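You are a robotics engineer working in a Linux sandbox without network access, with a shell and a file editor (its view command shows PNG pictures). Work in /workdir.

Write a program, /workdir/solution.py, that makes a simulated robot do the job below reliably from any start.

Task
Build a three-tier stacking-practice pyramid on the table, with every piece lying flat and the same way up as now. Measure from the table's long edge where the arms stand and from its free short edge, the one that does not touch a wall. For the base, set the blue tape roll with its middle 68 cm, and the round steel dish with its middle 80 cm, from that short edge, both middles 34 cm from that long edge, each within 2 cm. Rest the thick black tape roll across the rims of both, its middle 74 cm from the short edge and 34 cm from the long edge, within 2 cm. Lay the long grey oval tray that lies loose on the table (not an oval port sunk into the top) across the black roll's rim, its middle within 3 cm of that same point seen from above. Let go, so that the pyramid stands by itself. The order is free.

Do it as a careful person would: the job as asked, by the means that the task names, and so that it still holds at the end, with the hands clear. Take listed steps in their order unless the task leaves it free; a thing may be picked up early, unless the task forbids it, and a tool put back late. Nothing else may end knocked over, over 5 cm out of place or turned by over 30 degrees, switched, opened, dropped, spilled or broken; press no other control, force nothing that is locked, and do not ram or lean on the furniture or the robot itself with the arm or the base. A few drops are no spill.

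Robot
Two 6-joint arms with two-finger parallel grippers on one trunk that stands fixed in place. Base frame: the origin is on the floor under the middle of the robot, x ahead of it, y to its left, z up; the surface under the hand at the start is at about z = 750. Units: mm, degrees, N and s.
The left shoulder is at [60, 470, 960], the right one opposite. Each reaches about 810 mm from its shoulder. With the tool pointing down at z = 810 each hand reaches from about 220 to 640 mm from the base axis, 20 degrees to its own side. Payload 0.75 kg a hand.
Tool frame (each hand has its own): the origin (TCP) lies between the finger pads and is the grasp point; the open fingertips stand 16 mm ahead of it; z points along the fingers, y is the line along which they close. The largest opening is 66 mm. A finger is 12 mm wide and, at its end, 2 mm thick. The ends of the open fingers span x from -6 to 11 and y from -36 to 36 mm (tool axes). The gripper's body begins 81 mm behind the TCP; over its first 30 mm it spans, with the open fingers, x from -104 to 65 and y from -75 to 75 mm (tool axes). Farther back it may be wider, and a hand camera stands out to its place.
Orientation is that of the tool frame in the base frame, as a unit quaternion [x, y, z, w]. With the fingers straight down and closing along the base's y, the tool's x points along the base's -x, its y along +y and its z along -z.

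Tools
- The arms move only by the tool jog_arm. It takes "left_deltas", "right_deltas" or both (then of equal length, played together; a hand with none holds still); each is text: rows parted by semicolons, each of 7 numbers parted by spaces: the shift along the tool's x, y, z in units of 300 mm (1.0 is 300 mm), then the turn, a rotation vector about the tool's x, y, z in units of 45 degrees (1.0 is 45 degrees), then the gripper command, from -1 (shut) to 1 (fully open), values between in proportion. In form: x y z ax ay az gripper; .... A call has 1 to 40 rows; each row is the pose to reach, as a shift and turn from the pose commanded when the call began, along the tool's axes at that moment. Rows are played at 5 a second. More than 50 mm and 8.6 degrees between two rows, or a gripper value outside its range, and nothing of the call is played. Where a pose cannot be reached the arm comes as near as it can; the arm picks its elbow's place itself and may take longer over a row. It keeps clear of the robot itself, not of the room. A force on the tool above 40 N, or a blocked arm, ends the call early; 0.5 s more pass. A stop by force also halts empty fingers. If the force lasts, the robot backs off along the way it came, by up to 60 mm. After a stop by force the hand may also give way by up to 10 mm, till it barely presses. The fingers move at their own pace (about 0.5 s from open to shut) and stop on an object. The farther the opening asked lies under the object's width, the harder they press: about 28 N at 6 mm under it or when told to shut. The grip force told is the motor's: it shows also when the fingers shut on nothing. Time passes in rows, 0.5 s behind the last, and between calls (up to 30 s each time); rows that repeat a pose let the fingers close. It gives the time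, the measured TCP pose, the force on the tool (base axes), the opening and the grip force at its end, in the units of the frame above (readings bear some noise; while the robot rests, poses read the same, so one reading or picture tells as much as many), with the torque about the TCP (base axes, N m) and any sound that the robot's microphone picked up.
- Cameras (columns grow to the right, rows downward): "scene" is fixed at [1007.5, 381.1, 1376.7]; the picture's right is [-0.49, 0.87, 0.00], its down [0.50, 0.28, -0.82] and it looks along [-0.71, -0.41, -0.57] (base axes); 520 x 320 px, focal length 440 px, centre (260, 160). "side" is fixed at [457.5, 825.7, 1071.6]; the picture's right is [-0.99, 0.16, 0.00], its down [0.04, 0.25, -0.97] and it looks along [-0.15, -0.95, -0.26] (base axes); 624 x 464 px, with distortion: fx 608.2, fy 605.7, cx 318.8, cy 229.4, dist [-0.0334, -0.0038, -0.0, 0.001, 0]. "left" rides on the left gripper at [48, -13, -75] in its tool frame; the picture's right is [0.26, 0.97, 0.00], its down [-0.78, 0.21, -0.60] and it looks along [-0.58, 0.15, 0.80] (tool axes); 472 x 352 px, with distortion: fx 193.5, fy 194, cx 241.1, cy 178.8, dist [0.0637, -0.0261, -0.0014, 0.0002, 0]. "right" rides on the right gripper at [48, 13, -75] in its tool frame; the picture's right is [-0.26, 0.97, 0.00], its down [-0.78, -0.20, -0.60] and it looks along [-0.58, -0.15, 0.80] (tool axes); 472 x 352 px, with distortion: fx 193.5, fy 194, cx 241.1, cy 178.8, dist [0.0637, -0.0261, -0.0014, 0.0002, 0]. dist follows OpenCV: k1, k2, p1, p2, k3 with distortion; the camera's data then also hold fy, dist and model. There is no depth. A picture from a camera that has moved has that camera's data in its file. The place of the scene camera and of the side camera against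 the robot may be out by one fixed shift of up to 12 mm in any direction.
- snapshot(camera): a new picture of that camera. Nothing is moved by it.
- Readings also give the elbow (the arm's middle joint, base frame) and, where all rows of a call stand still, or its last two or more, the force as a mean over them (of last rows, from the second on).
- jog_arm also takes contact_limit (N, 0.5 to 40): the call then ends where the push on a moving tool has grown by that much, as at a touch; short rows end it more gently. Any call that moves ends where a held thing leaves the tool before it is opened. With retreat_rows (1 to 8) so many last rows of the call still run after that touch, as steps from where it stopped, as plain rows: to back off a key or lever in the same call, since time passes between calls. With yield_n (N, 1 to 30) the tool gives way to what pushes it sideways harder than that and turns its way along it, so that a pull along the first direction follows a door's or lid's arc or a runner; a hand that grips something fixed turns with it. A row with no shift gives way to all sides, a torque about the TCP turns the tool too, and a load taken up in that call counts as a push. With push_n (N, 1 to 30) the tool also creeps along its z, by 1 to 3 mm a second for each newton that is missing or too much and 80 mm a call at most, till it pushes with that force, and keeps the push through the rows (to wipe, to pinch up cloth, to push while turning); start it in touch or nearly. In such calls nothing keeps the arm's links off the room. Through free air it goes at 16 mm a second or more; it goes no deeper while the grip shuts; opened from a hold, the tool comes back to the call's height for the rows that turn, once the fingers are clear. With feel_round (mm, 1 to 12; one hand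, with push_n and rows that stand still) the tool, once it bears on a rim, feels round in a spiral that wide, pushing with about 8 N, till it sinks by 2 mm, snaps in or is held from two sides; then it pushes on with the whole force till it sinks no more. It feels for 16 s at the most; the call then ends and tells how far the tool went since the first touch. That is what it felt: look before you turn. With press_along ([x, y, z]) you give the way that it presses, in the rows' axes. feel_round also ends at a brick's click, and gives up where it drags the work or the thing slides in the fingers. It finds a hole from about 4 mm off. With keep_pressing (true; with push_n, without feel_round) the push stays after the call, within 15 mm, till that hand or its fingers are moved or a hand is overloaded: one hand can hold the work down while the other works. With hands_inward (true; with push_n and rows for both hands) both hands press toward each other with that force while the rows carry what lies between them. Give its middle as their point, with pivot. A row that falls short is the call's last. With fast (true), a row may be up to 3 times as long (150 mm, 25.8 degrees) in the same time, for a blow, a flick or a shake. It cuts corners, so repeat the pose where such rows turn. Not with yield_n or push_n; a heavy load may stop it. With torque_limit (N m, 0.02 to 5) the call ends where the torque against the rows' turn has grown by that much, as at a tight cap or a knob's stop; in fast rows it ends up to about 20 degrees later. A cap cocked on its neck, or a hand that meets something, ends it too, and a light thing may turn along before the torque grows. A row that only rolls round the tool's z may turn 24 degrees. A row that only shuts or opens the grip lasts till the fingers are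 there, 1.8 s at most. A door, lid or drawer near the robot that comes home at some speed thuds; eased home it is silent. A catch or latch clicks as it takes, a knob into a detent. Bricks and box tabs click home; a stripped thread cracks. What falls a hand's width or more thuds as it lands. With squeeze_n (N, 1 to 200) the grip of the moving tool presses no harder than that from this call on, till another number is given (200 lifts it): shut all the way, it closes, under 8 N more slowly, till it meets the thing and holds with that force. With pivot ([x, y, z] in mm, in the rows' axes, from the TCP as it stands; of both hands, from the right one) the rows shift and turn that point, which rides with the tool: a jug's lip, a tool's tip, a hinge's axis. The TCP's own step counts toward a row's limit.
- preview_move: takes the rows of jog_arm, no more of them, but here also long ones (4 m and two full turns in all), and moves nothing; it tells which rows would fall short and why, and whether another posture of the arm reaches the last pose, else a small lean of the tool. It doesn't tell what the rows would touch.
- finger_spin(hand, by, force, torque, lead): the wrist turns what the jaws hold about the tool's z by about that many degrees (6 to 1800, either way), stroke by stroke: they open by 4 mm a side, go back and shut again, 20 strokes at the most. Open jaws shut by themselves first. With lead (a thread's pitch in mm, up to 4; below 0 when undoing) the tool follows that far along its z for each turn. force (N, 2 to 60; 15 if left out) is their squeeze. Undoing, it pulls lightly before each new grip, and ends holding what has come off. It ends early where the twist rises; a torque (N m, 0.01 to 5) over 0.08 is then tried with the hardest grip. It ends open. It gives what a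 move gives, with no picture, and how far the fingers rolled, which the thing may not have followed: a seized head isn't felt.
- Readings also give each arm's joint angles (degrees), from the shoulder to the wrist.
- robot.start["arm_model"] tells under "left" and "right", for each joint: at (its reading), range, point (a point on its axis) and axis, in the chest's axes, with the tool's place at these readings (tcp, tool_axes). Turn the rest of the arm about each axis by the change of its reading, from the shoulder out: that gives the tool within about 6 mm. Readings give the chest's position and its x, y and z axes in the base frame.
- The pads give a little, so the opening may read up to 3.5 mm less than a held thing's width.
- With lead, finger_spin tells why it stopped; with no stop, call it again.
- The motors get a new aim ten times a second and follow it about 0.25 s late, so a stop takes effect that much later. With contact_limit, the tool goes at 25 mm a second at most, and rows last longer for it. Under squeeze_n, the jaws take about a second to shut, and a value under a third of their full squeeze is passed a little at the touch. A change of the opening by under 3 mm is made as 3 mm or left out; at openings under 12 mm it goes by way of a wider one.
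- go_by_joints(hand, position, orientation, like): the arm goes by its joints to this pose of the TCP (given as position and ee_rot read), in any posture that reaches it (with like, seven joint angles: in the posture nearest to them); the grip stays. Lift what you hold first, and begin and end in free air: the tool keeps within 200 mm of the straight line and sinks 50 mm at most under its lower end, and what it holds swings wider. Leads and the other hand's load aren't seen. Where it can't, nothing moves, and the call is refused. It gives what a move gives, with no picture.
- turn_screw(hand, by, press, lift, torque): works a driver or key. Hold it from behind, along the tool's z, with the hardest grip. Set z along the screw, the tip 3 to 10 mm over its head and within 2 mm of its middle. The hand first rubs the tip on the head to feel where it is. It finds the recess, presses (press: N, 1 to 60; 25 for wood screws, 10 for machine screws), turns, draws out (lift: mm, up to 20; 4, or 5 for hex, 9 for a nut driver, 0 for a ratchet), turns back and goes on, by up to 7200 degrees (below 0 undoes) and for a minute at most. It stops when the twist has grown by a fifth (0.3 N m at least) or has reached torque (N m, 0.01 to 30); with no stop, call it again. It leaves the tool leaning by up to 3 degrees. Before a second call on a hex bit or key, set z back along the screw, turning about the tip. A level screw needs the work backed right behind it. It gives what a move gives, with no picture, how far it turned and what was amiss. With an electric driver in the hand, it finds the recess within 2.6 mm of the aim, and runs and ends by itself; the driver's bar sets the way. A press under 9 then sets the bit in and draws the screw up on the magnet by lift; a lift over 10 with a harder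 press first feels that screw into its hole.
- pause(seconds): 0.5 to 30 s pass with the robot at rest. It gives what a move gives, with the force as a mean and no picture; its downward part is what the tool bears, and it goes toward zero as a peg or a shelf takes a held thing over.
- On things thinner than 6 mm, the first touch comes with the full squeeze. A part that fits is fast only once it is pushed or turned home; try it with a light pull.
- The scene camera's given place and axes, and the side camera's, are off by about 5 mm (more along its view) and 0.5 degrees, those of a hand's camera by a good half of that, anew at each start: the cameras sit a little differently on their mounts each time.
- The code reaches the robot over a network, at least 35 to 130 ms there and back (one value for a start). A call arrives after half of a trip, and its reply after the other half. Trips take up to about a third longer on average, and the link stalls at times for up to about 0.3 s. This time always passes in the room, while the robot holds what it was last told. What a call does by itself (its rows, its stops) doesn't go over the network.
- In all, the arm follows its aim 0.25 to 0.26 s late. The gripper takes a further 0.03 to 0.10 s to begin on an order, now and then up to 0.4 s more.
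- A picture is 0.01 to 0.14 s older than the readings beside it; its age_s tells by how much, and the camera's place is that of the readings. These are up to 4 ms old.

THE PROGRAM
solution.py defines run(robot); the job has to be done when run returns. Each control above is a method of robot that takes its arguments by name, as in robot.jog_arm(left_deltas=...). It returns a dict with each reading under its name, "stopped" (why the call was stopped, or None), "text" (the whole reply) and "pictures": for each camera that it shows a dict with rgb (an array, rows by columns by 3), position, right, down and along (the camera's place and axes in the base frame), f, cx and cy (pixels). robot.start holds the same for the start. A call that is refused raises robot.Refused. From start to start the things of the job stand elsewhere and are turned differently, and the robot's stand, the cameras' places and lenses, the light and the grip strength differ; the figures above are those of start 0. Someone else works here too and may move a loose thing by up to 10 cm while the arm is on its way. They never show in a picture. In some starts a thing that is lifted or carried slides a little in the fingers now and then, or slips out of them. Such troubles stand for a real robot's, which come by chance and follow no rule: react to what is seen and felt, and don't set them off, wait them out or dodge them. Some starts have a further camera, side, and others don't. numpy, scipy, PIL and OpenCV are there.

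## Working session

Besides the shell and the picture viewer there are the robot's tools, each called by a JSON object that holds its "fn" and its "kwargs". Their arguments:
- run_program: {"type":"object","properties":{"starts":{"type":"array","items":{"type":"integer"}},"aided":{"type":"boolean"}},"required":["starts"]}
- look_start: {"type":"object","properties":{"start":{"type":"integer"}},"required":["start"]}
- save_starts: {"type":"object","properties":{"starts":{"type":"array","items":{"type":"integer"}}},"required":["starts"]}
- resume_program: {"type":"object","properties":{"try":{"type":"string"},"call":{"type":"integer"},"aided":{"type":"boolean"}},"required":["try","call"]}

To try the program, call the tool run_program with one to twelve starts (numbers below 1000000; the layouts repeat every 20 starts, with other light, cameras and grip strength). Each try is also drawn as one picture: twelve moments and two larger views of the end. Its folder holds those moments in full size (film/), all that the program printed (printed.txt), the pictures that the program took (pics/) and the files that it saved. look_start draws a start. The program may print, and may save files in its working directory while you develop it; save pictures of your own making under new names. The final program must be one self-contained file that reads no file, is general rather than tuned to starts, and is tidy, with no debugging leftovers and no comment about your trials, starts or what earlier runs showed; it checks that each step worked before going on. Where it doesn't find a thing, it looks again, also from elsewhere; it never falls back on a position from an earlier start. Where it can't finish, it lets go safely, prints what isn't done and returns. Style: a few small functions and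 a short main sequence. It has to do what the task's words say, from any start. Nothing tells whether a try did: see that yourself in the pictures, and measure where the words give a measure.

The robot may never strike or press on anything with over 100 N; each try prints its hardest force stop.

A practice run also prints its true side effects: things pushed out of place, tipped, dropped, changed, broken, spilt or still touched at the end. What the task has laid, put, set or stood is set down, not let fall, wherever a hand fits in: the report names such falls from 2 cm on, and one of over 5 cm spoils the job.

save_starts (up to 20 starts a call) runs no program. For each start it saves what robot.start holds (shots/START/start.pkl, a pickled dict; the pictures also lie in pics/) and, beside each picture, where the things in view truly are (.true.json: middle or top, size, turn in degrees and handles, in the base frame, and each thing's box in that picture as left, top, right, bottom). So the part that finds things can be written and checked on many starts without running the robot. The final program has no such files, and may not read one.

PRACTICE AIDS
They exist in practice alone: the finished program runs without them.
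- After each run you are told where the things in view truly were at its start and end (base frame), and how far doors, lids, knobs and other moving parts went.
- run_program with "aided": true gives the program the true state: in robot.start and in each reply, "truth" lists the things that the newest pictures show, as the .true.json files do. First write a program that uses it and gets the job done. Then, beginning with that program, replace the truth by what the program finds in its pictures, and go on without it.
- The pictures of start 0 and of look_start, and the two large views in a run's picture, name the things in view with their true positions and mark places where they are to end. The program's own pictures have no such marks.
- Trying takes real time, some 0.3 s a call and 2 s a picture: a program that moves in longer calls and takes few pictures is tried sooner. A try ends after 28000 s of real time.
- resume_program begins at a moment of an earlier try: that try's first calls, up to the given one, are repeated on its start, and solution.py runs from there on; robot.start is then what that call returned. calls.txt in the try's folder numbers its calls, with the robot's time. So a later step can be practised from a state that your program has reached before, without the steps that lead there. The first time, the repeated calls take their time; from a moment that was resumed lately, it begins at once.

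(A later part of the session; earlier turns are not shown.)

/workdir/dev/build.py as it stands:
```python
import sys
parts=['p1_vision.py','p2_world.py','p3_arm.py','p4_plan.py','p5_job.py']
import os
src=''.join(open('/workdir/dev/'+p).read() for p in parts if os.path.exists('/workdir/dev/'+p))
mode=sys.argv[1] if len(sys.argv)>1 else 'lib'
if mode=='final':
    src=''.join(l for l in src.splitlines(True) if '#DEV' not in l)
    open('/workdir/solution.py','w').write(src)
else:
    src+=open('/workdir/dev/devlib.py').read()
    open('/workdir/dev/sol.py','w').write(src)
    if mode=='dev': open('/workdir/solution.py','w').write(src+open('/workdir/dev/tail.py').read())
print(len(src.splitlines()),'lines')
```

```bash
cd /workdir; cat dev/p3_arm.py dev/p4_plan.py
```

```text
# ---------------------------------------------------------------- the arms

class Mishap(Exception):
    """A step did not go as planned."""


class Arm:
    """One arm. Its poses are true ones: what it reads, corrected by the errors estimated so far."""

    JOINTS = [0, 1, 3, 4, 5, 6]
    JOINT_ERRORS = np.array([1.2, 0.8, 0.8, 3.5, 1.5, 3.5])
    SLACK = np.array([0.05, 1.0, 0.35, 0.05, 0.2, 0.05])  # by this much friction makes each joint trail its command
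    REACH = 598  # from the shoulder to the wrist

    def __init__(self, world, side):
        self.world, self.side, self.reading = world, side, world.robot.start
        model, chest = self.reading["arm_model"][side], np.array(self.reading["chest position"])
        self.rest, self.limits, axes, points = (np.array(model[key])[self.JOINTS]
                                                for key in ("at", "range", "axis", "point"))
        self.screws, self.shoulder = hinges(axes, points + chest), points[1] + chest
        self.rest_pose = pose_of(model["tcp"] + chest, square(model["tool_axes"]))
        self.wrist = carry(np.linalg.inv(self.rest_pose), points[4] + chest)
        self.errors, self.mount, self.wobble = world.unknowns(12), world.unknowns(), world.unknowns()
        self.opening, self.lead = WIDE_OPEN, np.zeros(6)

    def read(self, name):
        return self.reading[f"{self.side}_{name}"]

    def holds(self):
        return self.opening == 0 and self.read("opening") > 0.7

    def joints(self):
        return np.array(self.read("joint angles"))[self.JOINTS]

    def forward(self, joints):
        move, screws = chain(self.screws, joints - self.rest)
        return move @ self.rest_pose, screws

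    def frame(self, joints):
        """The tool with its errors: a wobble that is new in each picture, the arm's stand, the joints' zeros."""
        pose, screws = self.forward(joints)
        screws = np.vstack([freedoms(pose, 0.25, 1.2), freedoms(pose_of(self.shoulder), 0.5, 5),
                            screws * self.JOINT_ERRORS[:, None]])
        return Frame(pose, screws, np.r_[self.wobble, self.errors])

    def pose(self, joints=None):
        return self.world.pose(self.frame(self.joints() if joints is None else joints))

    def solids(self):
        """Rough convex shapes round the fingers, the hand and the two long links."""
        tool, cube = self.pose(), box_points([[-40] * 3, [40] * 3], (2, 2, 2))
        shoulder, elbow, wrist = cube + self.shoulder, cube + self.read("elbow"), cube + carry(tool, self.wrist)
        links = [(shoulder, elbow), (elbow, wrist), (wrist, carry(tool, HAND_BASE))]
        return [*carry(tool, finger_points(self.read("opening"))), *map(np.vstack, links)]

    def stretch(self, poses):
        return np.linalg.norm(carry_all(poses, self.wrist[None])[:, 0] - self.shoulder, axis=1)

    def solve(self, goal):
        """The joint angles that bring the tool to a pose."""
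        joints = self.rest
        for _ in range(30):
            pose, screws = self.pose(joints), self.forward(joints)[1]
            shift, spin = (pose[:3, :3] @ part for part in difference(pose, goal))
            slope = np.hstack([screws[:, :3], screws[:, 3:] + np.cross(screws[:, :3], pose[:3, 3])])
            step = np.linalg.lstsq(slope.T, np.r_[np.radians(spin), shift], rcond=None)[0]
            joints = (joints + step * min(1, 25 / abs(step).max()) + 180) % 360 - 180
            if abs(step).max() < 0.03 and (abs(joints - self.limits.mean(1)) < np.ptp(self.limits, axis=1) / 2 - 5).all():
                return joints
        raise Mishap(f"the {self.side} hand cannot reach its aim")

    def route(self, start, end):
        """Joint angles from one posture to another, in steps that make rows of a modest size."""
        poses = [self.forward(joints)[0] for joints in np.linspace(start, end, 9)]
        steps = np.linalg.norm([difference(*pair) for pair in zip(poses, poses[1:])], axis=2)
        return np.linspace(start, end, int(8 * (steps / (25, 6)).max()) + 2)

    def play(self, poses):
        """Make the moves from the first pose to the others. Tells whether they ran to their end."""
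        rows = [np.r_[shift / 300, spin / 45, self.opening / 33 - 1]
                for shift, spin in (difference(poses[0], pose) for pose in poses[1:])]
        text = ";".join(" ".join(f"{value:.5f}" for value in row) for row in rows)
        self.reading = self.world.robot.jog_arm(**{self.side + "_deltas": text})
        if self.reading["stopped"]: note('STOPPED', self.reading["stopped"], self.read("wrist_force"))  #DEV
        return not self.reading["stopped"]

    def set_opening(self, opening):
        self.opening = opening
        self.play([np.eye(4)] * 4)

    def step(self, aim):
        """Move the joints to these angles, with the command leading each in its direction of travel."""
        now, way = self.joints(), np.sign(aim - self.joints())
        lead = way * np.maximum(way * self.lead, self.SLACK)
        route = [*self.route(now + self.lead, now + lead)[:-1], *self.route(now + lead, aim + lead), aim + lead]
        poses = [self.forward(joints)[0] for joints in route]
        if not all(self.play(poses[i:i + 26]) for i in range(0, len(poses) - 1, 25)):
            self.lead = np.zeros(6)
            raise Mishap(f"the {self.side} arm was {self.reading['stopped']}")
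        self.lead = np.where(abs(aim - now) > 6, way * self.SLACK, aim + lead - self.joints())

    def go(self, goal, within=10.0):
        """Move to a pose, and correct as long as that helps. Gives the distance that is left."""
        error = np.inf
        for _ in range(4):
            self.step(self.solve(goal))
            shift, spin = np.linalg.norm(difference(self.pose(), goal), axis=1)
            note('  go', self.side, goal[:3, 3], 'err', self.pose()[:3, 3] - goal[:3, 3], '%.1f' % spin, 'F', self.read("wrist_force"), 'r%.0f' % self.stretch(goal[None])[0], 'lead', self.lead, level=1)  #DEV
            before, error = error, max(shift, 2 * spin)
            if error < within or error > 0.7 * before or self.read("wrist_force")[2] > 18:
                break
        return shift

    def view(self):
        """A picture from the hand's camera, with the fingers masked."""
        view = View(self.world.robot.snapshot(camera=self.side)["pictures"][self.side])
        self.wobble = self.world.unknowns()
        tool, mount = self.frame(self.joints()), freedoms(view.pose, 0.35, 3)
        camera = Frame(view.pose, np.vstack([tool.screws, mount]), np.r_[tool.unknowns, self.mount])
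        if self.side not in self.world.colours:
            self.find_fingers(view, tool.pose, Frame(view.pose, mount, self.mount))
        view.pose = self.world.pose(camera)
        view = view.hiding(carry(self.pose(), finger_points(self.read("opening"))), 4)
        return self.world.add_view(self.side, view, camera)

    def find_fingers(self, view, tool, camera):
        """Measure how the camera sits against the fingers."""
        view = view.hiding([])
        view.camera = camera
        view.refer_to(view.hiding(carry(tool, finger_points(WIDE_OPEN)), 10).table_colour())
        _, marks, share = view.fit(finger_outlines(self.read("opening")), tool, freedoms(tool, 0.3, 3), (16, 12, 8, 5, 3, 2))
        if share > 0.5:
            self.world.accept(view, self.world.frame(tool, 0.2, 0.3), marks)


# ---------------------------------------------------------------- planning

# The grip is the tool's pose in the piece's frame; the spot is the piece's next pose in the corner's frame.
Plan = namedtuple("Plan", "piece arm grip spot")


class Relief:
    """A map of the heights of all that a hand has to keep clear of, with a piece that it takes from `place`."""

    CELL, CLUTTER = 4, 45
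    GRID = table_points(np.arange(0, 900, CELL), np.arange(-700, 700, CELL))

    def __init__(self, world, piece, place):
        free = world.bare_table(self.GRID) | (beside(piece, place, self.GRID) < 15)
        heights = TABLE_Z + self.CLUTTER * (1.0 - cv2.morphologyEx(free, cv2.MORPH_CLOSE, np.ones((3, 3))))
        heights[self.GRID[..., 0] < PLINTH[1, 0]] = PLINTH[1, 2] + 5
        for other, pose in sorted(world.places(piece).items(), key=lambda item: top(*item)):
            heights[beside(other, pose, self.GRID) < 2] = top(other, pose)
        self.heights = cv2.dilate(heights, np.ones((3, 3)))

    def clearance(self, poses, points):
        """For each pose, how far the lowest of the points that it carries is above what stands there."""
        points = carry_all(poses, points)
        cells = np.int32(np.round((points[..., 1::-1] - self.GRID[0, 0, 1::-1]) / self.CELL))
        rows, columns = np.moveaxis(np.clip(cells, 0, np.subtract(self.heights.shape, 1)), -1, 0)
        return (points[..., 2] - self.heights[rows, columns]).min(1)


def overhead(tool):
    """The pose, back along the fingers, from which a hand closes in and to which it withdraws."""
    return backed(tool, max(40, (tool[2, 3] - TABLE_Z - 180) / tool[2, 2]))


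def grips(piece):
    """Ways to pinch a piece's wall, leaning along it more or less, with the cost of each."""
    poses, costs = [], []
    wall = zip(*oval(piece.wall, piece.half, piece.height - piece.depth / 2, 11))
    for (point, normal), side, lean in product(wall, (0, 180), (0, 10, 20, 30, 40)):
        off_centre = abs(point[0]) if piece.half else 0
        if off_centre < 40:
            pinch = pose_of(point) @ turn("z", np.degrees(np.arctan2(-normal[0], normal[1]))) @ turn("x", -piece.flare)
            poses.append(pinch @ turn("z", side) @ turn("y", 180 - lean) @ pose_of(-pinch_point(piece)))
            costs.append(lean + lean ** 2 / 100 + off_centre)
    return np.array(poses), np.array(costs)


def strain(arm, relief, piece, tools):
    """The cost of having the open hand at each pose; infinite where it has no room or cannot reach."""
    stretch = arm.stretch(tools)
    outward = tools[:, :2, 3] - arm.shoulder[:2]
    facing = -(tools[:, :2, 0] * outward).sum(1) / np.linalg.norm(outward, axis=1)
    cost = (np.maximum(stretch - 500, 0) / 15) ** 2 + 3 * (1 - facing)
    cost[(stretch > arm.REACH - 10) | (facing < -0.85)] = np.inf
    for spare, price in ((0, np.inf), (20, 15)):
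        open_to = np.isfinite(cost)
        cost[open_to] += np.where(relief.clearance(tools[open_to], hand_points(piece.opening + spare)) < 1, price, 0)
    return cost


def feasible(arm, grip, ends):
    """Whether an arm reaches both ends of a move and the poses above them, without a half turn of a joint."""
    height = max(end[2, 3] for end in ends) + 60
    try:
        postures = [arm.solve(tool) for end in ends
                    for tool in (end @ grip, overhead(end @ grip), raised(end, height - end[2, 3]) @ grip)]
    except Mishap:
        return False
    return np.ptp(postures, axis=0).max() < 170


def plan_move(world, relief, piece, goal, tried):
    """The easiest way to bring a piece to a goal with one hand, or None. Grips that were tried count as harder."""
    place, (poses, costs), options = world.place(piece), grips(piece), []
    for plan in tried:
        costs += 20 * (plan.piece is piece) * (np.linalg.norm(poses[:, :3, 3] - plan.grip[:3, 3], axis=1) < 20)
    for arm in world.arms:
        taking = costs + strain(arm, relief, piece, place @ poses)
        usable = np.isfinite(taking)
        for angle in range(-135, 136, 15) if usable.any() else ():
            target = goal @ turn("z", heading(place) + angle)
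            total = taking[usable] + strain(arm, relief, piece, target @ poses[usable]) + abs(angle) / 20
            options += [(cost, arm, grip, target) for cost, grip in zip(total, poses[usable]) if cost < np.inf]
    for _, arm, grip, target in sorted(options, key=lambda option: option[0])[:60]:
        if feasible(arm, grip, (place, target)):
            note('plan', piece.name, arm.side, 'cost %.0f' % _, 'tilt %.0f' % (180 - tilt(grip)), 'at', grip[:2, 3], 'turn %.0f' % (heading(np.linalg.inv(place) @ target)), 'r', arm.stretch(np.array([place, target]) @ grip), 'to', target[:3, 3])  #DEV
            return Plan(piece, arm, grip, world.as_spot(target))
    return None


def in_place(world, piece):
    """Whether a piece lies flat at its goal. One that bears another is not disturbed for a trifle."""
    if piece not in world.bodies or not world.corner:
        return False
    offset = np.linalg.inv(world.goal(piece)) @ world.place(piece)
    leeway = 14 if piece is TRAY or world.lying_on(piece) else 9
    return np.hypot(*offset[:2, 3]) < leeway and abs(offset[2, 3]) < 9 and tilt(offset) < 7


def in_the_way(world, piece):
    """The pieces that have to go before this one can be placed, the uppermost last."""
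    strays = [other for other, place in world.places(piece).items()
              if not in_place(world, other) and overlap(piece, world.goal(piece), other, place, 8)]
    return sorted(world.lying_on(piece) + strays, key=lambda other: world.place(other)[2, 3])


def spare_places(world, relief, piece):
    """Free places on the table, clear of the pyramid's site, those in easy reach of both arms first."""
    points = table_points(np.arange(240, 500, 20), np.arange(-300, 301, 20)).reshape(-1, 3)
    poses = np.array([pose_of(point) for point in sorted(points, key=lambda p: np.hypot(p[0] - 250, 2 * p[1]))])
    room = piece.radius + piece.half + 12
    free = relief.clearance(poses, np.vstack([oval(radius, 0, 1, 10)[0] for radius in np.linspace(10, room, 5)])) > 0
    for base in (BLUE, DISH):
        free &= beside(base, world.goal(base), poses[:, :3, 3]) > room + 15
    return poses[free][:12]


def next_plan(world, tried):
    """The next move: a piece to its goal, or else to a spare place, to clear the way or to change hands."""
    wrong = [piece for piece in PIECES if not in_place(world, piece)]
    piece = min(wrong, key=lambda piece: (piece.level, len(in_the_way(world, piece))))
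    goals = [world.goal(piece)]
    if in_the_way(world, piece):
        piece, goals = in_the_way(world, piece)[-1], []
    while world.lying_on(piece):
        piece = world.lying_on(piece)[0]
    relief = Relief(world, piece, world.place(piece))
    for goal in [*goals, *spare_places(world, relief, piece)]:
        plan = plan_move(world, relief, piece, goal, tried)
        if plan:
            return plan
    del world.bodies[piece]
    raise Mishap(f"no hand can get at the {piece.name}")
```

```bash
cd /workdir; cat dev/p5_job.py
```

```text
# ---------------------------------------------------------------- the job

def post(x, y, z, yaw, lean=0):
    """A pose to look from: the hand points down and leans toward the side that its camera faces."""
    return pose_of((x, y, z)) @ turn("z", yaw) @ turn("y", 180 - lean)


REST = {"left": post(340, 390, 1070, -80, 10), "right": post(340, -390, 1070, 80, 10)}
SITE_POSTS = {side: [post(320, 160 * sign, 1040, 0, -10), post(380, 120 * sign, 1020, -90 * sign),
                     post(400, 160 * sign, 1020, -10 * sign, 10)] for side, sign in (("left", 1), ("right", -1))}
CORNER_POSTS = [post(350, 400, 1080, 0, -10), post(330, 560, 1050, 70, 10),
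                post(310, 640, 1050, 130, 15), post(280, 660, 950, 130, 22)]


def look_from(arm, pose, within=40):
    arm.go(pose, within)
    return arm.world.study(arm.view())


def look_round(arm, outward=0):
    """Look at the table from a hand's posts, ending at rest. Gives the pieces seen."""
    shift = pose_of([0, outward * np.sign(arm.shoulder[1]), 0])
    return set().union(*(look_from(arm, pose) for pose in (*shift @ SITE_POSTS[arm.side], REST[arm.side])))


def survey(world):
    """Find the pieces and the table's corner, from enough sides to learn the errors of both arms."""
    left, right = world.arms
    world.study(world.scene_view())
    look_round(right)
    look_round(left)
    for shift in ((0, 0, 0), (-50, -40, 0), (60, 50, 0)):
        for pose in CORNER_POSTS:
            look_from(left, pose_of(shift) @ pose)
        if world.find_corner():
            left.go(REST["left"], 40)
            return
    raise Mishap("the table's corner was not found")


def find_pieces(world, seen):
    """Look until each piece has been seen: near its last place, then anywhere. One may be hidden under another."""
    covered = {piece: world.bodies[piece] for piece in world.bodies if world.lying_on(piece)}
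    for outward in (0, 40, 220):
        for arm in (None, *world.arms):
            seen = seen | (look_round(arm, outward) if arm else world.study(world.scene_view()))
            if len(seen) == len(PIECES):
                return
        note('missing', [piece.name for piece in set(PIECES) - seen])  #DEV
        world.bodies = {piece: world.bodies[piece] for piece in seen}
    world.bodies = {**covered, **world.bodies}
    for piece in set(PIECES) - seen:
        if piece not in covered or not world.lying_on(piece):
            raise Mishap(f"the {piece.name} is not to be seen")


def grasp(world, plan):
    """Close in on a piece's wall, looking again on the way, and pinch it."""
    piece, arm, grip, _ = plan
    planned = world.place(piece)

    def moved(limit):
        return (np.linalg.norm(difference(planned, world.place(piece)), axis=1) > (limit, 10)).any()

    for stand_off, within in ((overhead, 15), (lambda tool: backed(tool, piece.depth + 28), 8)):
        if piece not in look_from(arm, stand_off(world.place(piece) @ grip), within) or moved(15):
            raise Mishap(f"the {piece.name} is not where it was")
    planned = world.place(piece)
    arm.set_opening(piece.opening)
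    short = arm.go(planned @ grip, 2.5)
    world.study(arm.view())
    note('at grasp', *difference(world.place(piece) @ grip, arm.pose()))  #DEV
    if short > 7 or moved(10):
        raise Mishap(f"the fingers did not get round the {piece.name}")
    arm.set_opening(0)
    note('shut', arm.read('opening'), *difference(world.place(piece) @ grip, arm.pose()), arm.read('wrist_force'))  #DEV
    if not arm.holds():
        raise Mishap(f"the fingers shut beside the {piece.name}")


def look_at_load(world, arm, piece, hold):
    """The pose of a held piece in the tool's frame. It may have turned and slid about the pinch since `hold`."""
    if not arm.holds():
        raise Mishap(f"the {piece.name} has slipped out")
    view, tool = arm.view(), arm.pose()
    screws = freedoms(tool @ pose_of(pinch_point(piece)), (6, 5, 2), (1.5, 1, 3.5))

    def merit(fit):
        return fit.share + np.log1p(len(fit.marks.points)) / 10 - np.linalg.norm(difference(tool @ hold, fit.pose)) / 150

    best = max((view.fit_piece(piece, tool @ hold, screws, (droop, swing, 0, 0, 0, slide))
                for droop, swing, slide in product((0, -1, 1, -2, 2), (0, -1.4, 1.4), (0, 1.7))), key=merit)
    pose, marks, share = best  #DEV
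    note('load', '%.2f' % share, len(marks.points), *difference(tool @ hold, pose), 'tilt %.1f' % tilt(pose), arm.read('opening'), offset(world, piece, pose))  #DEV
    if best.share > 0.55 and len(best.marks.points) > 14:
        hold = np.linalg.inv(tool) @ best.pose
    EVENTS.append((CLOCK[0], 'load', piece.name, arm.side, hold))  #DEV
    world.study(view.hiding([carry(tool @ hold, hull_points(piece, 4))]), but=piece)
    DRAWN.pop(); draw(world, view, (), [(piece, arm.pose() @ np.linalg.inv(tool) @ pose, (255, 255, 0))])  #DEV
    return hold


def carry_over(relief, arm, piece, hold, target):
    """Bring the load above its target in short legs, and keep it as low as the things on the way allow."""
    start = arm.pose() @ hold
    way = between(start, raised(target, start[2, 3] - target[2, 3]), 10, 5) @ np.linalg.inv(hold)
    points = np.vstack([carry(hold, hull_points(piece, 12)), hand_points(20)])
    rises = np.maximum.accumulate(np.maximum(30 - relief.clearance(way, points), 0))
    risen = 0
    for leg in np.array_split(np.arange(len(way)), len(way) // 10 + 1):
        rise = rises[leg[-1]]
        if rise > risen + 5:
            arm.go(raised(arm.pose(), rise - risen), 8)
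        arm.go(raised(way[leg[-1]], rise), 8)
        risen = rise
        note('carried at %.0f' % (start[2, 3] + rise - TABLE_Z))  #DEV


def check_site(world, arm, piece, hold, target):
    """Make sure that nothing at the target has been moved while the load was on its way."""
    nearby = {other: place for other, place in world.places().items() if overlap(piece, target, other, place, 0)}
    EVENTS.append((CLOCK[0] + 1, 'site', piece.name, arm.side, hold))  #DEV
    world.study(world.scene_view().hiding([carry(arm.pose() @ hold, hull_points(piece, 4))]), but=piece)
    for other, place in world.places().items():
        if other in nearby and np.linalg.norm(difference(nearby[other], place)[0]) > 12:
            raise Mishap(f"the {other.name} has moved")
        if other not in nearby and overlap(piece, target, other, place, -3):
            raise Mishap(f"the {other.name} is in the way")


def deliver(world, relief, plan, hold):
    """Carry the load to its spot and lower it until it stands."""
    piece, arm, _, spot = plan
    hold = look_at_load(world, arm, piece, hold)
    carry_over(relief, arm, piece, hold, world.at(spot))
    check_site(world, arm, piece, hold, world.at(spot))
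    hold = look_at_load(world, arm, piece, hold)
    arm.go(raised(world.at(spot), -2.5) @ np.linalg.inv(hold), 2.5)
    EVENTS.append((CLOCK[0], 'put', piece.name, arm.side, spot))  #DEV
    world.put(piece, world.at(spot))


def transfer(world, plan):
    """Take a piece and set it down: at its spot or, failing that, where it was or right below the hand."""
    piece, arm, _, _ = plan
    grasp(world, plan)
    origin = world.place(piece)
    hold = np.linalg.inv(arm.pose()) @ origin
    EVENTS.append((CLOCK[0], 'take', piece.name, arm.side, hold))  #DEV
    del world.bodies[piece]
    arm.go(raised(arm.pose(), 42), 8)
    for spot in (plan.spot, world.as_spot(origin)):
        try:
            deliver(world, Relief(world, piece, origin), plan._replace(spot=spot), hold)
            return
        except Mishap as mishap:
            if not arm.holds():
                raise
            print(f"Putting the {piece.name} back: {mishap}.")
    gap = Relief(world, piece, origin).clearance(arm.pose()[None], carry(hold, hull_points(piece)))[0]
    arm.go(raised(arm.pose(), -max(gap, 0)), 4)


def withdraw(world, plan):
    """Let go, draw the fingers out, look at the result and go to rest. Gives the pieces seen."""
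    piece, arm, _, _ = plan
    arm.set_opening(max(arm.opening, piece.opening))
    seen = set()
    for _ in range(3):
        with suppress(Mishap):
            arm.go(backed(arm.pose(), piece.depth + 30), 12)
            break
    arm.opening = WIDE_OPEN
    with suppress(Mishap):
        seen = look_from(arm, overhead(arm.pose()))
    arm.go(REST[arm.side], 40)
    return seen


def build(world):
    """Move piece after piece until the pictures show all of them in place."""
    tried, seen = [], set()
    for _ in range(18):
        find_pieces(world, seen)
        compare(world)  #DEV
        if all(in_place(world, piece) for piece in PIECES):
            return
        plan = None
        try:
            plan = next_plan(world, tried)
            tried.append(plan)
            transfer(world, plan)
        except Mishap as mishap:
            print(f"Looking again: {mishap}.")
        seen = withdraw(world, plan) if plan else set().union(*map(look_round, world.arms))
    raise Mishap("too many attempts have failed")


def run(robot):
    world = World(robot)
    try:
        survey(world)
        build(world)
        print("The pyramid stands.")
    except (Mishap, robot.Refused) as mishap:
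        undone = [piece.name for piece in PIECES if not in_place(world, piece)]
        print(f"Stopped: {mishap}. Not in place: {', '.join(undone)}.")
```

```bash
cd /workdir; cat dev/devlib.py dev/tail.py; cd dev; python build.py dev; ls ../runs
```

```text
LOADS, EVENTS, OPT = [], [], {}
TRACE, NOTES, DRAWN, VERBOSE, CLOCK = [], [], [], [-1], [0]
np.set_printoptions(suppress=True, precision=1, linewidth=200)


def note(*args, level=0):
    text = '[%d] ' % CLOCK[0] + ' '.join(str(a) for a in args)
    NOTES.append(text)
    if level <= VERBOSE[0]:
        print(text)


def draw(world, view, found, extra=()):
    view.pose = world.pose(view.camera)
    im = (255 * (view.rgb / 255.) ** .7).astype(np.uint8)
    m = view.layers['clear'] < .5
    im[m] = im[m] // 4 * 3 + np.array([0, 30, 0], np.uint8)
    items = [(p, P, (255, 0, 0) if p in found else (0, 255, 255)) for p, P in world.places().items()] + list(extra)
    for p, P, col in items:
        for u in view.project(carry(P, np.vstack([o.points for o in piece_outlines(p)]))):
            u = np.int32(np.round(u))
            if 0 <= u[0] < im.shape[1] and 0 <= u[1] < im.shape[0]:
                im[u[1], u[0]] = col
    cv2.putText(im, str(CLOCK[0]), (3, im.shape[0] - 5), 0, .6, (255, 255, 0), 1)
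    DRAWN.append(im)


TRUE = {}
TRUE_NAME = {BLUE: 'masking tape', BLACK: 'duct tape', DISH: 'steel parts dish', TRAY: 'left cable port cover'}


def offset(world, p, P):
    if TRUE_NAME[p] in TRUE and 'left table side' in TRUE:
        top = TRUE['left table side']['top']
        c = carry(np.linalg.inv(world.pose(world.corner)) @ P, np.array([0, 0, p.height / 2]))
        return 'd%s' % np.round(c - (np.array(TRUE[TRUE_NAME[p]]['centre']) - [top[0] - 400, top[1] + 740, 750])).astype(int)
    return ''


def compare(world):
    out = []
    for p, P in world.places().items():
        e = (np.linalg.inv(world.goal(p)) @ P)[:3, 3]
        s = '%s %s t%.0f' % (p.name[:5], np.round(e).astype(int), tilt(P))
        out.append(s + ' ' + offset(world, p, P))
    note('state', ' | '.join(out))


class Logged:
    def __init__(self, robot):
        self.robot, self.start, self.Refused, self.log = robot, robot.start, robot.Refused, []
        self.remember(robot.start)

    def remember(self, reply):
        for t in reply.get('truth') or ():
            TRUE[t['name']] = t

    def __getattr__(self, name):
        def call(**kw):
            reply = getattr(self.robot, name)(**kw)
            self.log.append((name, kw, reply))
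            CLOCK[0] = len(self.log)
            self.remember(reply)
            return reply
        return call


_run = run


def run(robot):
    import pickle, time, traceback
    robot, t = Logged(robot), time.process_time()
    try:
        _run(robot)
    except Exception:
        traceback.print_exc()
        NOTES.append(traceback.format_exc())
    print('calls', len(robot.log), 'cpu %.0f' % (time.process_time() - t))
    pickle.dump((robot.start, robot.log), open('log.pkl', 'wb'))
    pickle.dump((LOADS, EVENTS), open('loads.pkl', 'wb'))
    open('notes.txt', 'w').write('\n'.join(NOTES) + '\n')
    ims = [cv2.resize(im, (472, 352)) if im.shape[1] != 472 else im for im in DRAWN]
    ims += [0 * ims[0]] * (-len(ims) % 16)
    for k in range(0, len(ims), 16):
        cv2.imwrite('m%d.jpg' % (k // 16), np.vstack([np.hstack(ims[k + 4 * r:k + 4 * r + 4]) for r in range(4)])[..., ::-1])
1099 lines
002_start0
003_start0
003_start15
003_start7
004_start0
005_start1
005_start2
005_start3
005_start4
005_start5
005_start6
006_start10
006_start11
006_start12
006_start13
006_start14
006_start7
006_start8
006_start9
009_start15
009_start16
009_start17
009_start18
009_start19
009_start27
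009_start29
```

{"fn": "run_program", "kwargs": {"starts": [40,41,42,43,44,45,46,48], "aided": true}}

```text
start 40: the program ran to its end; ended at 182 s after 128 calls; force stops 0; side effects: none; picture: runs/010_start40/film.png
truly, at the start (base frame, mm): masking tape middle [402.0, 287.0, 762.0], turned -90.0 degrees; left table side top [550.0, 10.0, 750.0], turned -90.0 degrees; steel parts dish middle [479.0, -198.0, 762.0], turned -14.0 degrees; duct tape middle [328.0, 92.0, 774.0], turned 48.0 degrees; left cable port cover middle [227.0, -246.0, 761.0], turned -90.0 degrees; screw practice block middle [520.0, 406.0, 767.0], turned -90.0 degrees
truly, at the end (base frame, mm): masking tape middle [494.0, 68.0, 762.0], turned -91.0 degrees; left table side top [550.0, 10.0, 750.0], turned -90.0 degrees; steel parts dish middle [489.0, -55.0, 762.0], turned -15.0 degrees; duct tape middle [494.0, 8.0, 799.0], turned 46.0 degrees; left cable port cover middle [494.0, 6.0, 834.0], turned -153.0 degrees; right wing nut middle [350.0, 570.0, 771.0], turned -90.0 degrees; screw practice block middle [520.0, 406.0, 767.0], turned -90.0 degrees; steel stud plate middle [350.0, 600.0, 762.0], turned -90.0 degrees; left wing nut middle [350.0, 630.0, 771.0], turned -90.0 degrees; battery tester slider middle [525.0, 653.0, 778.0], slid to -0.0 (shut 0.0, open 16.0); battery tester middle [550.0, 620.0, 765.0], turned -90.0 degrees
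truly, parts that move: big cross-head screw turns from 0 (shut) to 1080 (open) degrees: 1080 at the start, 1080 to 1080 on the way, 1080 at the end; battery tester slider slides from 0 (shut) to 16 (open) mm: -0 at the start, -0 to -0 on the way, -0 at the end; test box switch turns from -9 (shut) to 9 (open) degrees: -9 at the start, -9 to -9 on the way, -9 at the end; slotted screw turns from 0 (shut) to 1080 (open) degrees: 1080 at the start, 1080 to 1080 on the way, 1080 at the end; small cross-head screw turns from 0 (shut) to 1080 (open) degrees: 1080 at the start, 1080 to 1080 on the way, 1080 at the end
The pyramid stands.
calls 128 cpu 10

start 41: the program ran to its end; ended at 231 s after 152 calls; force stops 0; side effects: none; picture: runs/010_start41/film.png
truly, at the start (base frame, mm): masking tape middle [370.0, 113.0, 762.0], turned -80.0 degrees; left table side top [500.0, 60.0, 750.0], turned -90.0 degrees; steel parts dish middle [380.0, -238.0, 762.0], turned -90.0 degrees; duct tape middle [295.0, -40.0, 774.0], turned -94.0 degrees; left cable port cover middle [271.0, -221.0, 761.0], turned -90.0 degrees; screw practice block middle [470.0, 312.0, 767.0], turned -90.0 degrees
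truly, at the end (base frame, mm): masking tape middle [438.0, 118.0, 762.0], turned -82.0 degrees; left table side top [500.0, 60.0, 750.0], turned -90.0 degrees; steel parts dish middle [440.0, 0.0, 762.0], turned -90.0 degrees; duct tape middle [435.0, 63.0, 799.0], turned -95.0 degrees; left cable port cover middle [437.0, 62.0, 834.0], turned -136.0 degrees; screw practice block middle [470.0, 312.0, 767.0], turned -90.0 degrees; right wing nut middle [300.0, 620.0, 771.0], turned -90.0 degrees; steel stud plate middle [300.0, 650.0, 762.0], turned -90.0 degrees; left wing nut middle [300.0, 680.0, 771.0], turned -90.0 degrees; big cross-head screwdriver middle [395.0, -725.0, 760.0], turned -72.0 degrees; left tray link middle [658.0, -607.0, 851.0], turned to 120.0 degrees (shut 0.0, open 120.0)
truly, parts that move: left tray link turns from 0 (shut) to 120 (open) degrees: 120 at the start, 120 to 120 on the way, 120 at the end; big cross-head screw turns from 0 (shut) to 1080 (open) degrees: 1080 at the start, 1080 to 1080 on the way, 1080 at the end; battery tester slider slides from 0 (shut) to 16 (open) mm: -0 at the start, -0 to -0 on the way, -0 at the end; test box switch turns from -9 (shut) to 9 (open) degrees: -9 at the start, -9 to -9 on the way, -9 at the end; slotted screw turns from 0 (shut) to 1080 (open) degrees: 1080 at the start, 1080 to 1080 on the way, 1080 at the end; small cross-head screw turns from 0 (shut) to 1080 (open) degrees: 1080 at the start, 1080 to 1080 on the way, 1080 at the end
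Looking again: the blue tape roll is not where it was.
Looking again: the left arm was stopped in row 4 (left hand): the held thing left the tool; the commanded pose is now the measured one.
The pyramid stands.
calls 152 cpu 11

start 42: the program ran to its end; ended at 210 s after 137 calls; force stops 0; side effects: none; picture: runs/010_start42/film.png
truly, at the start (base frame, mm): masking tape middle [295.0, 250.0, 762.0], turned 83.0 degrees; left table side top [600.0, 60.0, 750.0], turned -90.0 degrees; steel parts dish middle [532.0, -124.0, 762.0], turned -2.0 degrees; duct tape middle [262.0, 85.0, 774.0], turned -33.0 degrees; left cable port cover middle [235.0, -138.0, 761.0], turned -90.0 degrees; slotted screw middle [517.0, 350.0, 787.0], turned to 1080.0 degrees (shut 0.0, open 1080.0); small cross-head screw middle [517.0, 400.0, 787.0], turned to 1080.0 degrees (shut 0.0, open 1080.0); screw practice block middle [517.0, 400.0, 767.0], turned -90.0 degrees; big cross-head screw middle [517.0, 450.0, 788.0], turned to 1080.0 degrees (shut 0.0, open 1080.0)
truly, at the end (base frame, mm): masking tape middle [544.0, 120.0, 762.0], turned 115.0 degrees; left table side top [600.0, 60.0, 750.0], turned -90.0 degrees; steel parts dish middle [544.0, 1.0, 762.0], turned 0.0 degrees; duct tape middle [541.0, 58.0, 799.0], turned -50.0 degrees; left cable port cover middle [545.0, 60.0, 834.0], turned -29.0 degrees; small cross-head screw middle [517.0, 400.0, 787.0], turned to 1080.0 degrees (shut 0.0, open 1080.0); big cross-head screw middle [517.0, 450.0, 788.0], turned to 1080.0 degrees (shut 0.0, open 1080.0); slotted screw middle [517.0, 350.0, 787.0], turned to 1080.0 degrees (shut 0.0, open 1080.0); screw practice block middle [517.0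, 400.0, 767.0], turned -90.0 degrees; steel stud plate middle [400.0, 650.0, 762.0], turned -90.0 degrees
truly, parts that move: slotted screw turns from 0 (shut) to 1080 (open) degrees: 1080 at the start, 1080 to 1080 on the way, 1080 at the end; small cross-head screw turns from 0 (shut) to 1080 (open) degrees: 1080 at the start, 1080 to 1080 on the way, 1080 at the end; big cross-head screw turns from 0 (shut) to 1080 (open) degrees: 1080 at the start, 1080 to 1080 on the way, 1080 at the end; battery tester slider slides from 0 (shut) to 16 (open) mm: -0 at the start, -0 to -0 on the way, -0 at the end
Looking again: the black tape roll is not where it was.
The pyramid stands.
calls 137 cpu 10

start 43: the program ran to its end; ended at 195 s after 130 calls; force stops 0; side effects: none; picture: runs/010_start43/film.png
truly, at the start (base frame, mm): masking tape middle [385.0, 272.0, 762.0], turned -102.0 degrees; left table side top [550.0, 10.0, 750.0], turned -90.0 degrees; steel parts dish middle [430.0, -130.0, 762.0], turned -90.0 degrees; duct tape middle [331.0, 108.0, 774.0], turned -178.0 degrees; left cable port cover middle [219.0, -22.0, 761.0], turned -90.0 degrees; screw practice block middle [520.0, 420.0, 767.0], turned -90.0 degrees
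truly, at the end (base frame, mm): masking tape middle [490.0, 73.0, 762.0], turned -102.0 degrees; left table side top [550.0, 10.0, 750.0], turned -90.0 degrees; steel parts dish middle [490.0, -54.0, 762.0], turned -93.0 degrees; duct tape middle [490.0, 12.0, 799.0], turned 167.0 degrees; left cable port cover middle [490.0, 13.0, 834.0], turned 1.0 degrees; right wing nut middle [350.0, 570.0, 771.0], turned -90.0 degrees; screw practice block middle [520.0, 420.0, 767.0], turned -90.0 degrees; steel stud plate middle [350.0, 600.0, 762.0], turned -90.0 degrees; left wing nut middle [350.0, 630.0, 771.0], turned -90.0 degrees; battery tester slider middle [525.0, 652.0, 778.0], slid to -0.0 (shut 0.0, open 16.0); battery tester middle [550.0, 620.0, 765.0], turned -90.0 degrees
truly, parts that move: big cross-head screw turns from 0 (shut) to 1080 (open) degrees: 1080 at the start, 1080 to 1080 on the way, 1080 at the end; battery tester slider slides from 0 (shut) to 16 (open) mm: -0 at the start, -0 to -0 on the way, -0 at the end; test box switch turns from -9 (shut) to 9 (open) degrees: -9 at the start, -9 to -9 on the way, -9 at the end; slotted screw turns from 0 (shut) to 1080 (open) degrees: 1080 at the start, 1080 to 1080 on the way, 1080 at the end; small cross-head screw turns from 0 (shut) to 1080 (open) degrees: 1080 at the start, 1080 to 1080 on the way, 1080 at the end
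The pyramid stands.
calls 130 cpu 10

start 44: the program ran to its end; ended at 206 s after 138 calls; force stops 0; side effects: none; picture: runs/010_start44/film.png
truly, at the start (base frame, mm): masking tape middle [296.0, 228.0, 762.0], turned -95.0 degrees; left table side top [550.0, 10.0, 750.0], turned -90.0 degrees; steel parts dish middle [377.0, -200.0, 762.0], turned -90.0 degrees; duct tape middle [292.0, -46.0, 774.0], turned -4.0 degrees; left cable port cover middle [235.0, -261.0, 761.0], turned -90.0 degrees; screw practice block middle [467.0, 350.0, 767.0], turned -90.0 degrees; big cross-head screw middle [467.0, 400.0, 788.0], turned to 1080.0 degrees (shut 0.0, open 1080.0)
truly, at the end (base frame, mm): masking tape middle [489.0, 71.0, 762.0], turned -95.0 degrees; left table side top [550.0, 10.0, 750.0], turned -90.0 degrees; steel parts dish middle [487.0, -50.0, 762.0], turned -91.0 degrees; duct tape middle [488.0, 16.0, 799.0], turned -2.0 degrees; left cable port cover middle [487.0, 14.0, 834.0], turned -151.0 degrees; big cross-head screw middle [467.0, 400.0, 788.0], turned to 1080.0 degrees (shut 0.0, open 1080.0); screw practice block middle [467.0, 350.0, 767.0], turned -90.0 degrees; steel stud plate middle [350.0, 600.0, 762.0], turned -90.0 degrees; battery tester slider middle [525.0, 653.0, 778.0], slid to -0.0 (shut 0.0, open 16.0); battery tester middle [550.0, 620.0, 765.0], turned -90.0 degrees
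truly, parts that move: big cross-head screw turns from 0 (shut) to 1080 (open) degrees: 1080 at the start, 1080 to 1080 on the way, 1080 at the end; battery tester slider slides from 0 (shut) to 16 (open) mm: -0 at the start, -0 to -0 on the way, -0 at the end; slotted screw turns from 0 (shut) to 1080 (open) degrees: 1080 at the start, 1080 to 1080 on the way, 1080 at the end
The pyramid stands.
calls 138 cpu 10

start 45: the program ran to its end; ended at 217 s after 148 calls; force stops 0; side effects: none; picture: runs/010_start45/film.png
truly, at the start (base frame, mm): masking tape middle [260.0, 240.0, 762.0], turned -90.0 degrees; left table side top [550.0, 60.0, 750.0], turned -90.0 degrees; steel parts dish middle [418.0, -134.0, 762.0], turned 75.0 degrees; duct tape middle [245.0, 51.0, 774.0], turned -107.0 degrees; left cable port cover middle [281.0, -208.0, 761.0], turned -90.0 degrees; screw practice block middle [410.0, 400.0, 767.0], turned -90.0 degrees; big cross-head screw middle [410.0, 450.0, 788.0], turned to 1080.0 degrees (shut 0.0, open 1080.0); right wing nut middle [350.0, 620.0, 771.0], turned -90.0 degrees
truly, at the end (base frame, mm): masking tape middle [492.0, 122.0, 762.0], turned -91.0 degrees; left table side top [550.0, 60.0, 750.0], turned -90.0 degrees; steel parts dish middle [496.0, 1.0, 762.0], turned 47.0 degrees; duct tape middle [490.0, 63.0, 799.0], turned -78.0 degrees; left cable port cover middle [495.0, 60.0, 834.0], turned -153.0 degrees; big cross-head screw middle [410.0, 450.0, 788.0], turned to 1080.0 degrees (shut 0.0, open 1080.0); screw practice block middle [410.0, 400.0, 767.0], turned -90.0 degrees; right wing nut middle [350.0, 620.0, 771.0], turned -90.0 degrees; steel stud plate middle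 [350.0, 650.0, 762.0], turned -90.0 degrees; left wing nut middle [350.0, 680.0, 771.0], turned -90.0 degrees
truly, parts that move: big cross-head screw turns from 0 (shut) to 1080 (open) degrees: 1080 at the start, 1080 to 1080 on the way, 1080 at the end; slotted screw turns from 0 (shut) to 1080 (open) degrees: 1080 at the start, 1080 to 1080 on the way, 1080 at the end; small cross-head screw turns from 0 (shut) to 1080 (open) degrees: 1080 at the start, 1080 to 1080 on the way, 1080 at the end; battery tester slider slides from 0 (shut) to 16 (open) mm: -0 at the start, -0 to -0 on the way, -0 at the end; test box switch turns from -9 (shut) to 9 (open) degrees: -9 at the start, -9 to -9 on the way, -9 at the end
Looking again: the steel dish is not where it was.
Looking again: the fingers did not get round the oval tray.
The pyramid stands.
calls 148 cpu 11

start 46: the program ran to its end; ended at 185 s after 126 calls; force stops 0; side effects: none; picture: runs/010_start46/film.png
truly, at the start (base frame, mm): masking tape middle [370.0, 268.0, 762.0], turned -90.0 degrees; left table side top [550.0, 10.0, 750.0], turned -90.0 degrees; steel parts dish middle [532.0, -66.0, 762.0], turned 76.0 degrees; duct tape middle [276.0, 108.0, 774.0], turned 5.0 degrees; left cable port cover middle [218.0, -70.0, 761.0], turned -90.0 degrees; screw practice block middle [520.0, 428.0, 767.0], turned -90.0 degrees
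truly, at the end (base frame, mm): masking tape middle [491.0, 73.0, 762.0], turned -92.0 degrees; left table side top [550.0, 10.0, 750.0], turned -90.0 degrees; steel parts dish middle [493.0, -49.0, 762.0], turned 75.0 degrees; duct tape middle [492.0, 11.0, 799.0], turned 2.0 degrees; left cable port cover middle [494.0, 13.0, 834.0], turned -12.0 degrees; right wing nut middle [350.0, 570.0, 771.0], turned -90.0 degrees; screw practice block middle [520.0, 428.0, 767.0], turned -90.0 degrees; steel stud plate middle [350.0, 600.0, 762.0], turned -90.0 degrees; left wing nut middle [350.0, 630.0, 771.0], turned -90.0 degrees; battery tester slider middle [525.0, 653.0, 778.0], slid to -0.0 (shut 0.0, open 16.0); battery tester middle [550.0, 620.0, 765.0], turned -90.0 degrees
truly, parts that move: big cross-head screw turns from 0 (shut) to 1080 (open) degrees: 1080 at the start, 1080 to 1080 on the way, 1080 at the end; battery tester slider slides from 0 (shut) to 16 (open) mm: -0 at the start, -0 to -0 on the way, -0 at the end; test box switch turns from -9 (shut) to 9 (open) degrees: -9 at the start, -9 to -9 on the way, -9 at the end; slotted screw turns from 0 (shut) to 1080 (open) degrees: 1080 at the start, 1080 to 1080 on the way, 1080 at the end; small cross-head screw turns from 0 (shut) to 1080 (open) degrees: 1080 at the start, 1080 to 1080 on the way, 1080 at the end
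The pyramid stands.
calls 126 cpu 10

start 48: the program ran to its end; ended at 213 s after 138 calls; force stops 0; side effects: none; picture: runs/010_start48/film.png
truly, at the start (base frame, mm): masking tape middle [440.0, 127.0, 762.0], turned 87.0 degrees; left table side top [550.0, 10.0, 750.0], turned -90.0 degrees; steel parts dish middle [488.0, -191.0, 762.0], turned -178.0 degrees; duct tape middle [326.0, -24.0, 774.0], turned 175.0 degrees; left cable port cover middle [388.0, -236.0, 761.0], turned -90.0 degrees; screw practice block middle [520.0, 311.0, 767.0], turned -90.0 degrees
truly, at the end (base frame, mm): masking tape middle [489.0, 73.0, 762.0], turned 103.0 degrees; left table side top [550.0, 10.0, 750.0], turned -90.0 degrees; steel parts dish middle [486.0, -50.0, 762.0], turned -180.0 degrees; duct tape middle [488.0, 10.0, 799.0], turned -168.0 degrees; left cable port cover middle [494.0, 11.0, 834.0], turned -107.0 degrees; right wing nut middle [350.0, 570.0, 771.0], turned -90.0 degrees; slotted screw middle [520.0, 261.0, 787.0], turned to 1080.0 degrees (shut 0.0, open 1080.0); screw practice block middle [520.0, 311.0, 767.0], turned -90.0 degrees; steel stud plate middle [350.0, 600.0, 762.0], turned -90.0 degrees; left wing nut middle [350.0, 630.0, 771.0], turned -90.0 degrees; battery tester slider middle [525.0, 652.0, 778.0], slid to -0.0 (shut 0.0, open 16.0); battery tester middle [550.0, 620.0, 765.0], turned -90.0 degrees
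truly, parts that move: big cross-head screw turns from 0 (shut) to 1080 (open) degrees: 1080 at the start, 1080 to 1080 on the way, 1080 at the end; battery tester slider slides from 0 (shut) to 16 (open) mm: -0 at the start, -0 to -0 on the way, -0 at the end; test box switch turns from -9 (shut) to 9 (open) degrees: -9 at the start, -9 to -9 on the way, -9 at the end; slotted screw turns from 0 (shut) to 1080 (open) degrees: 1080 at the start, 1080 to 1080 on the way, 1080 at the end; small cross-head screw turns from 0 (shut) to 1080 (open) degrees: 1080 at the start, 1080 to 1080 on the way, 1080 at the end
Looking again: the black tape roll is not where it was.
The pyramid stands.
calls 138 cpu 10
```

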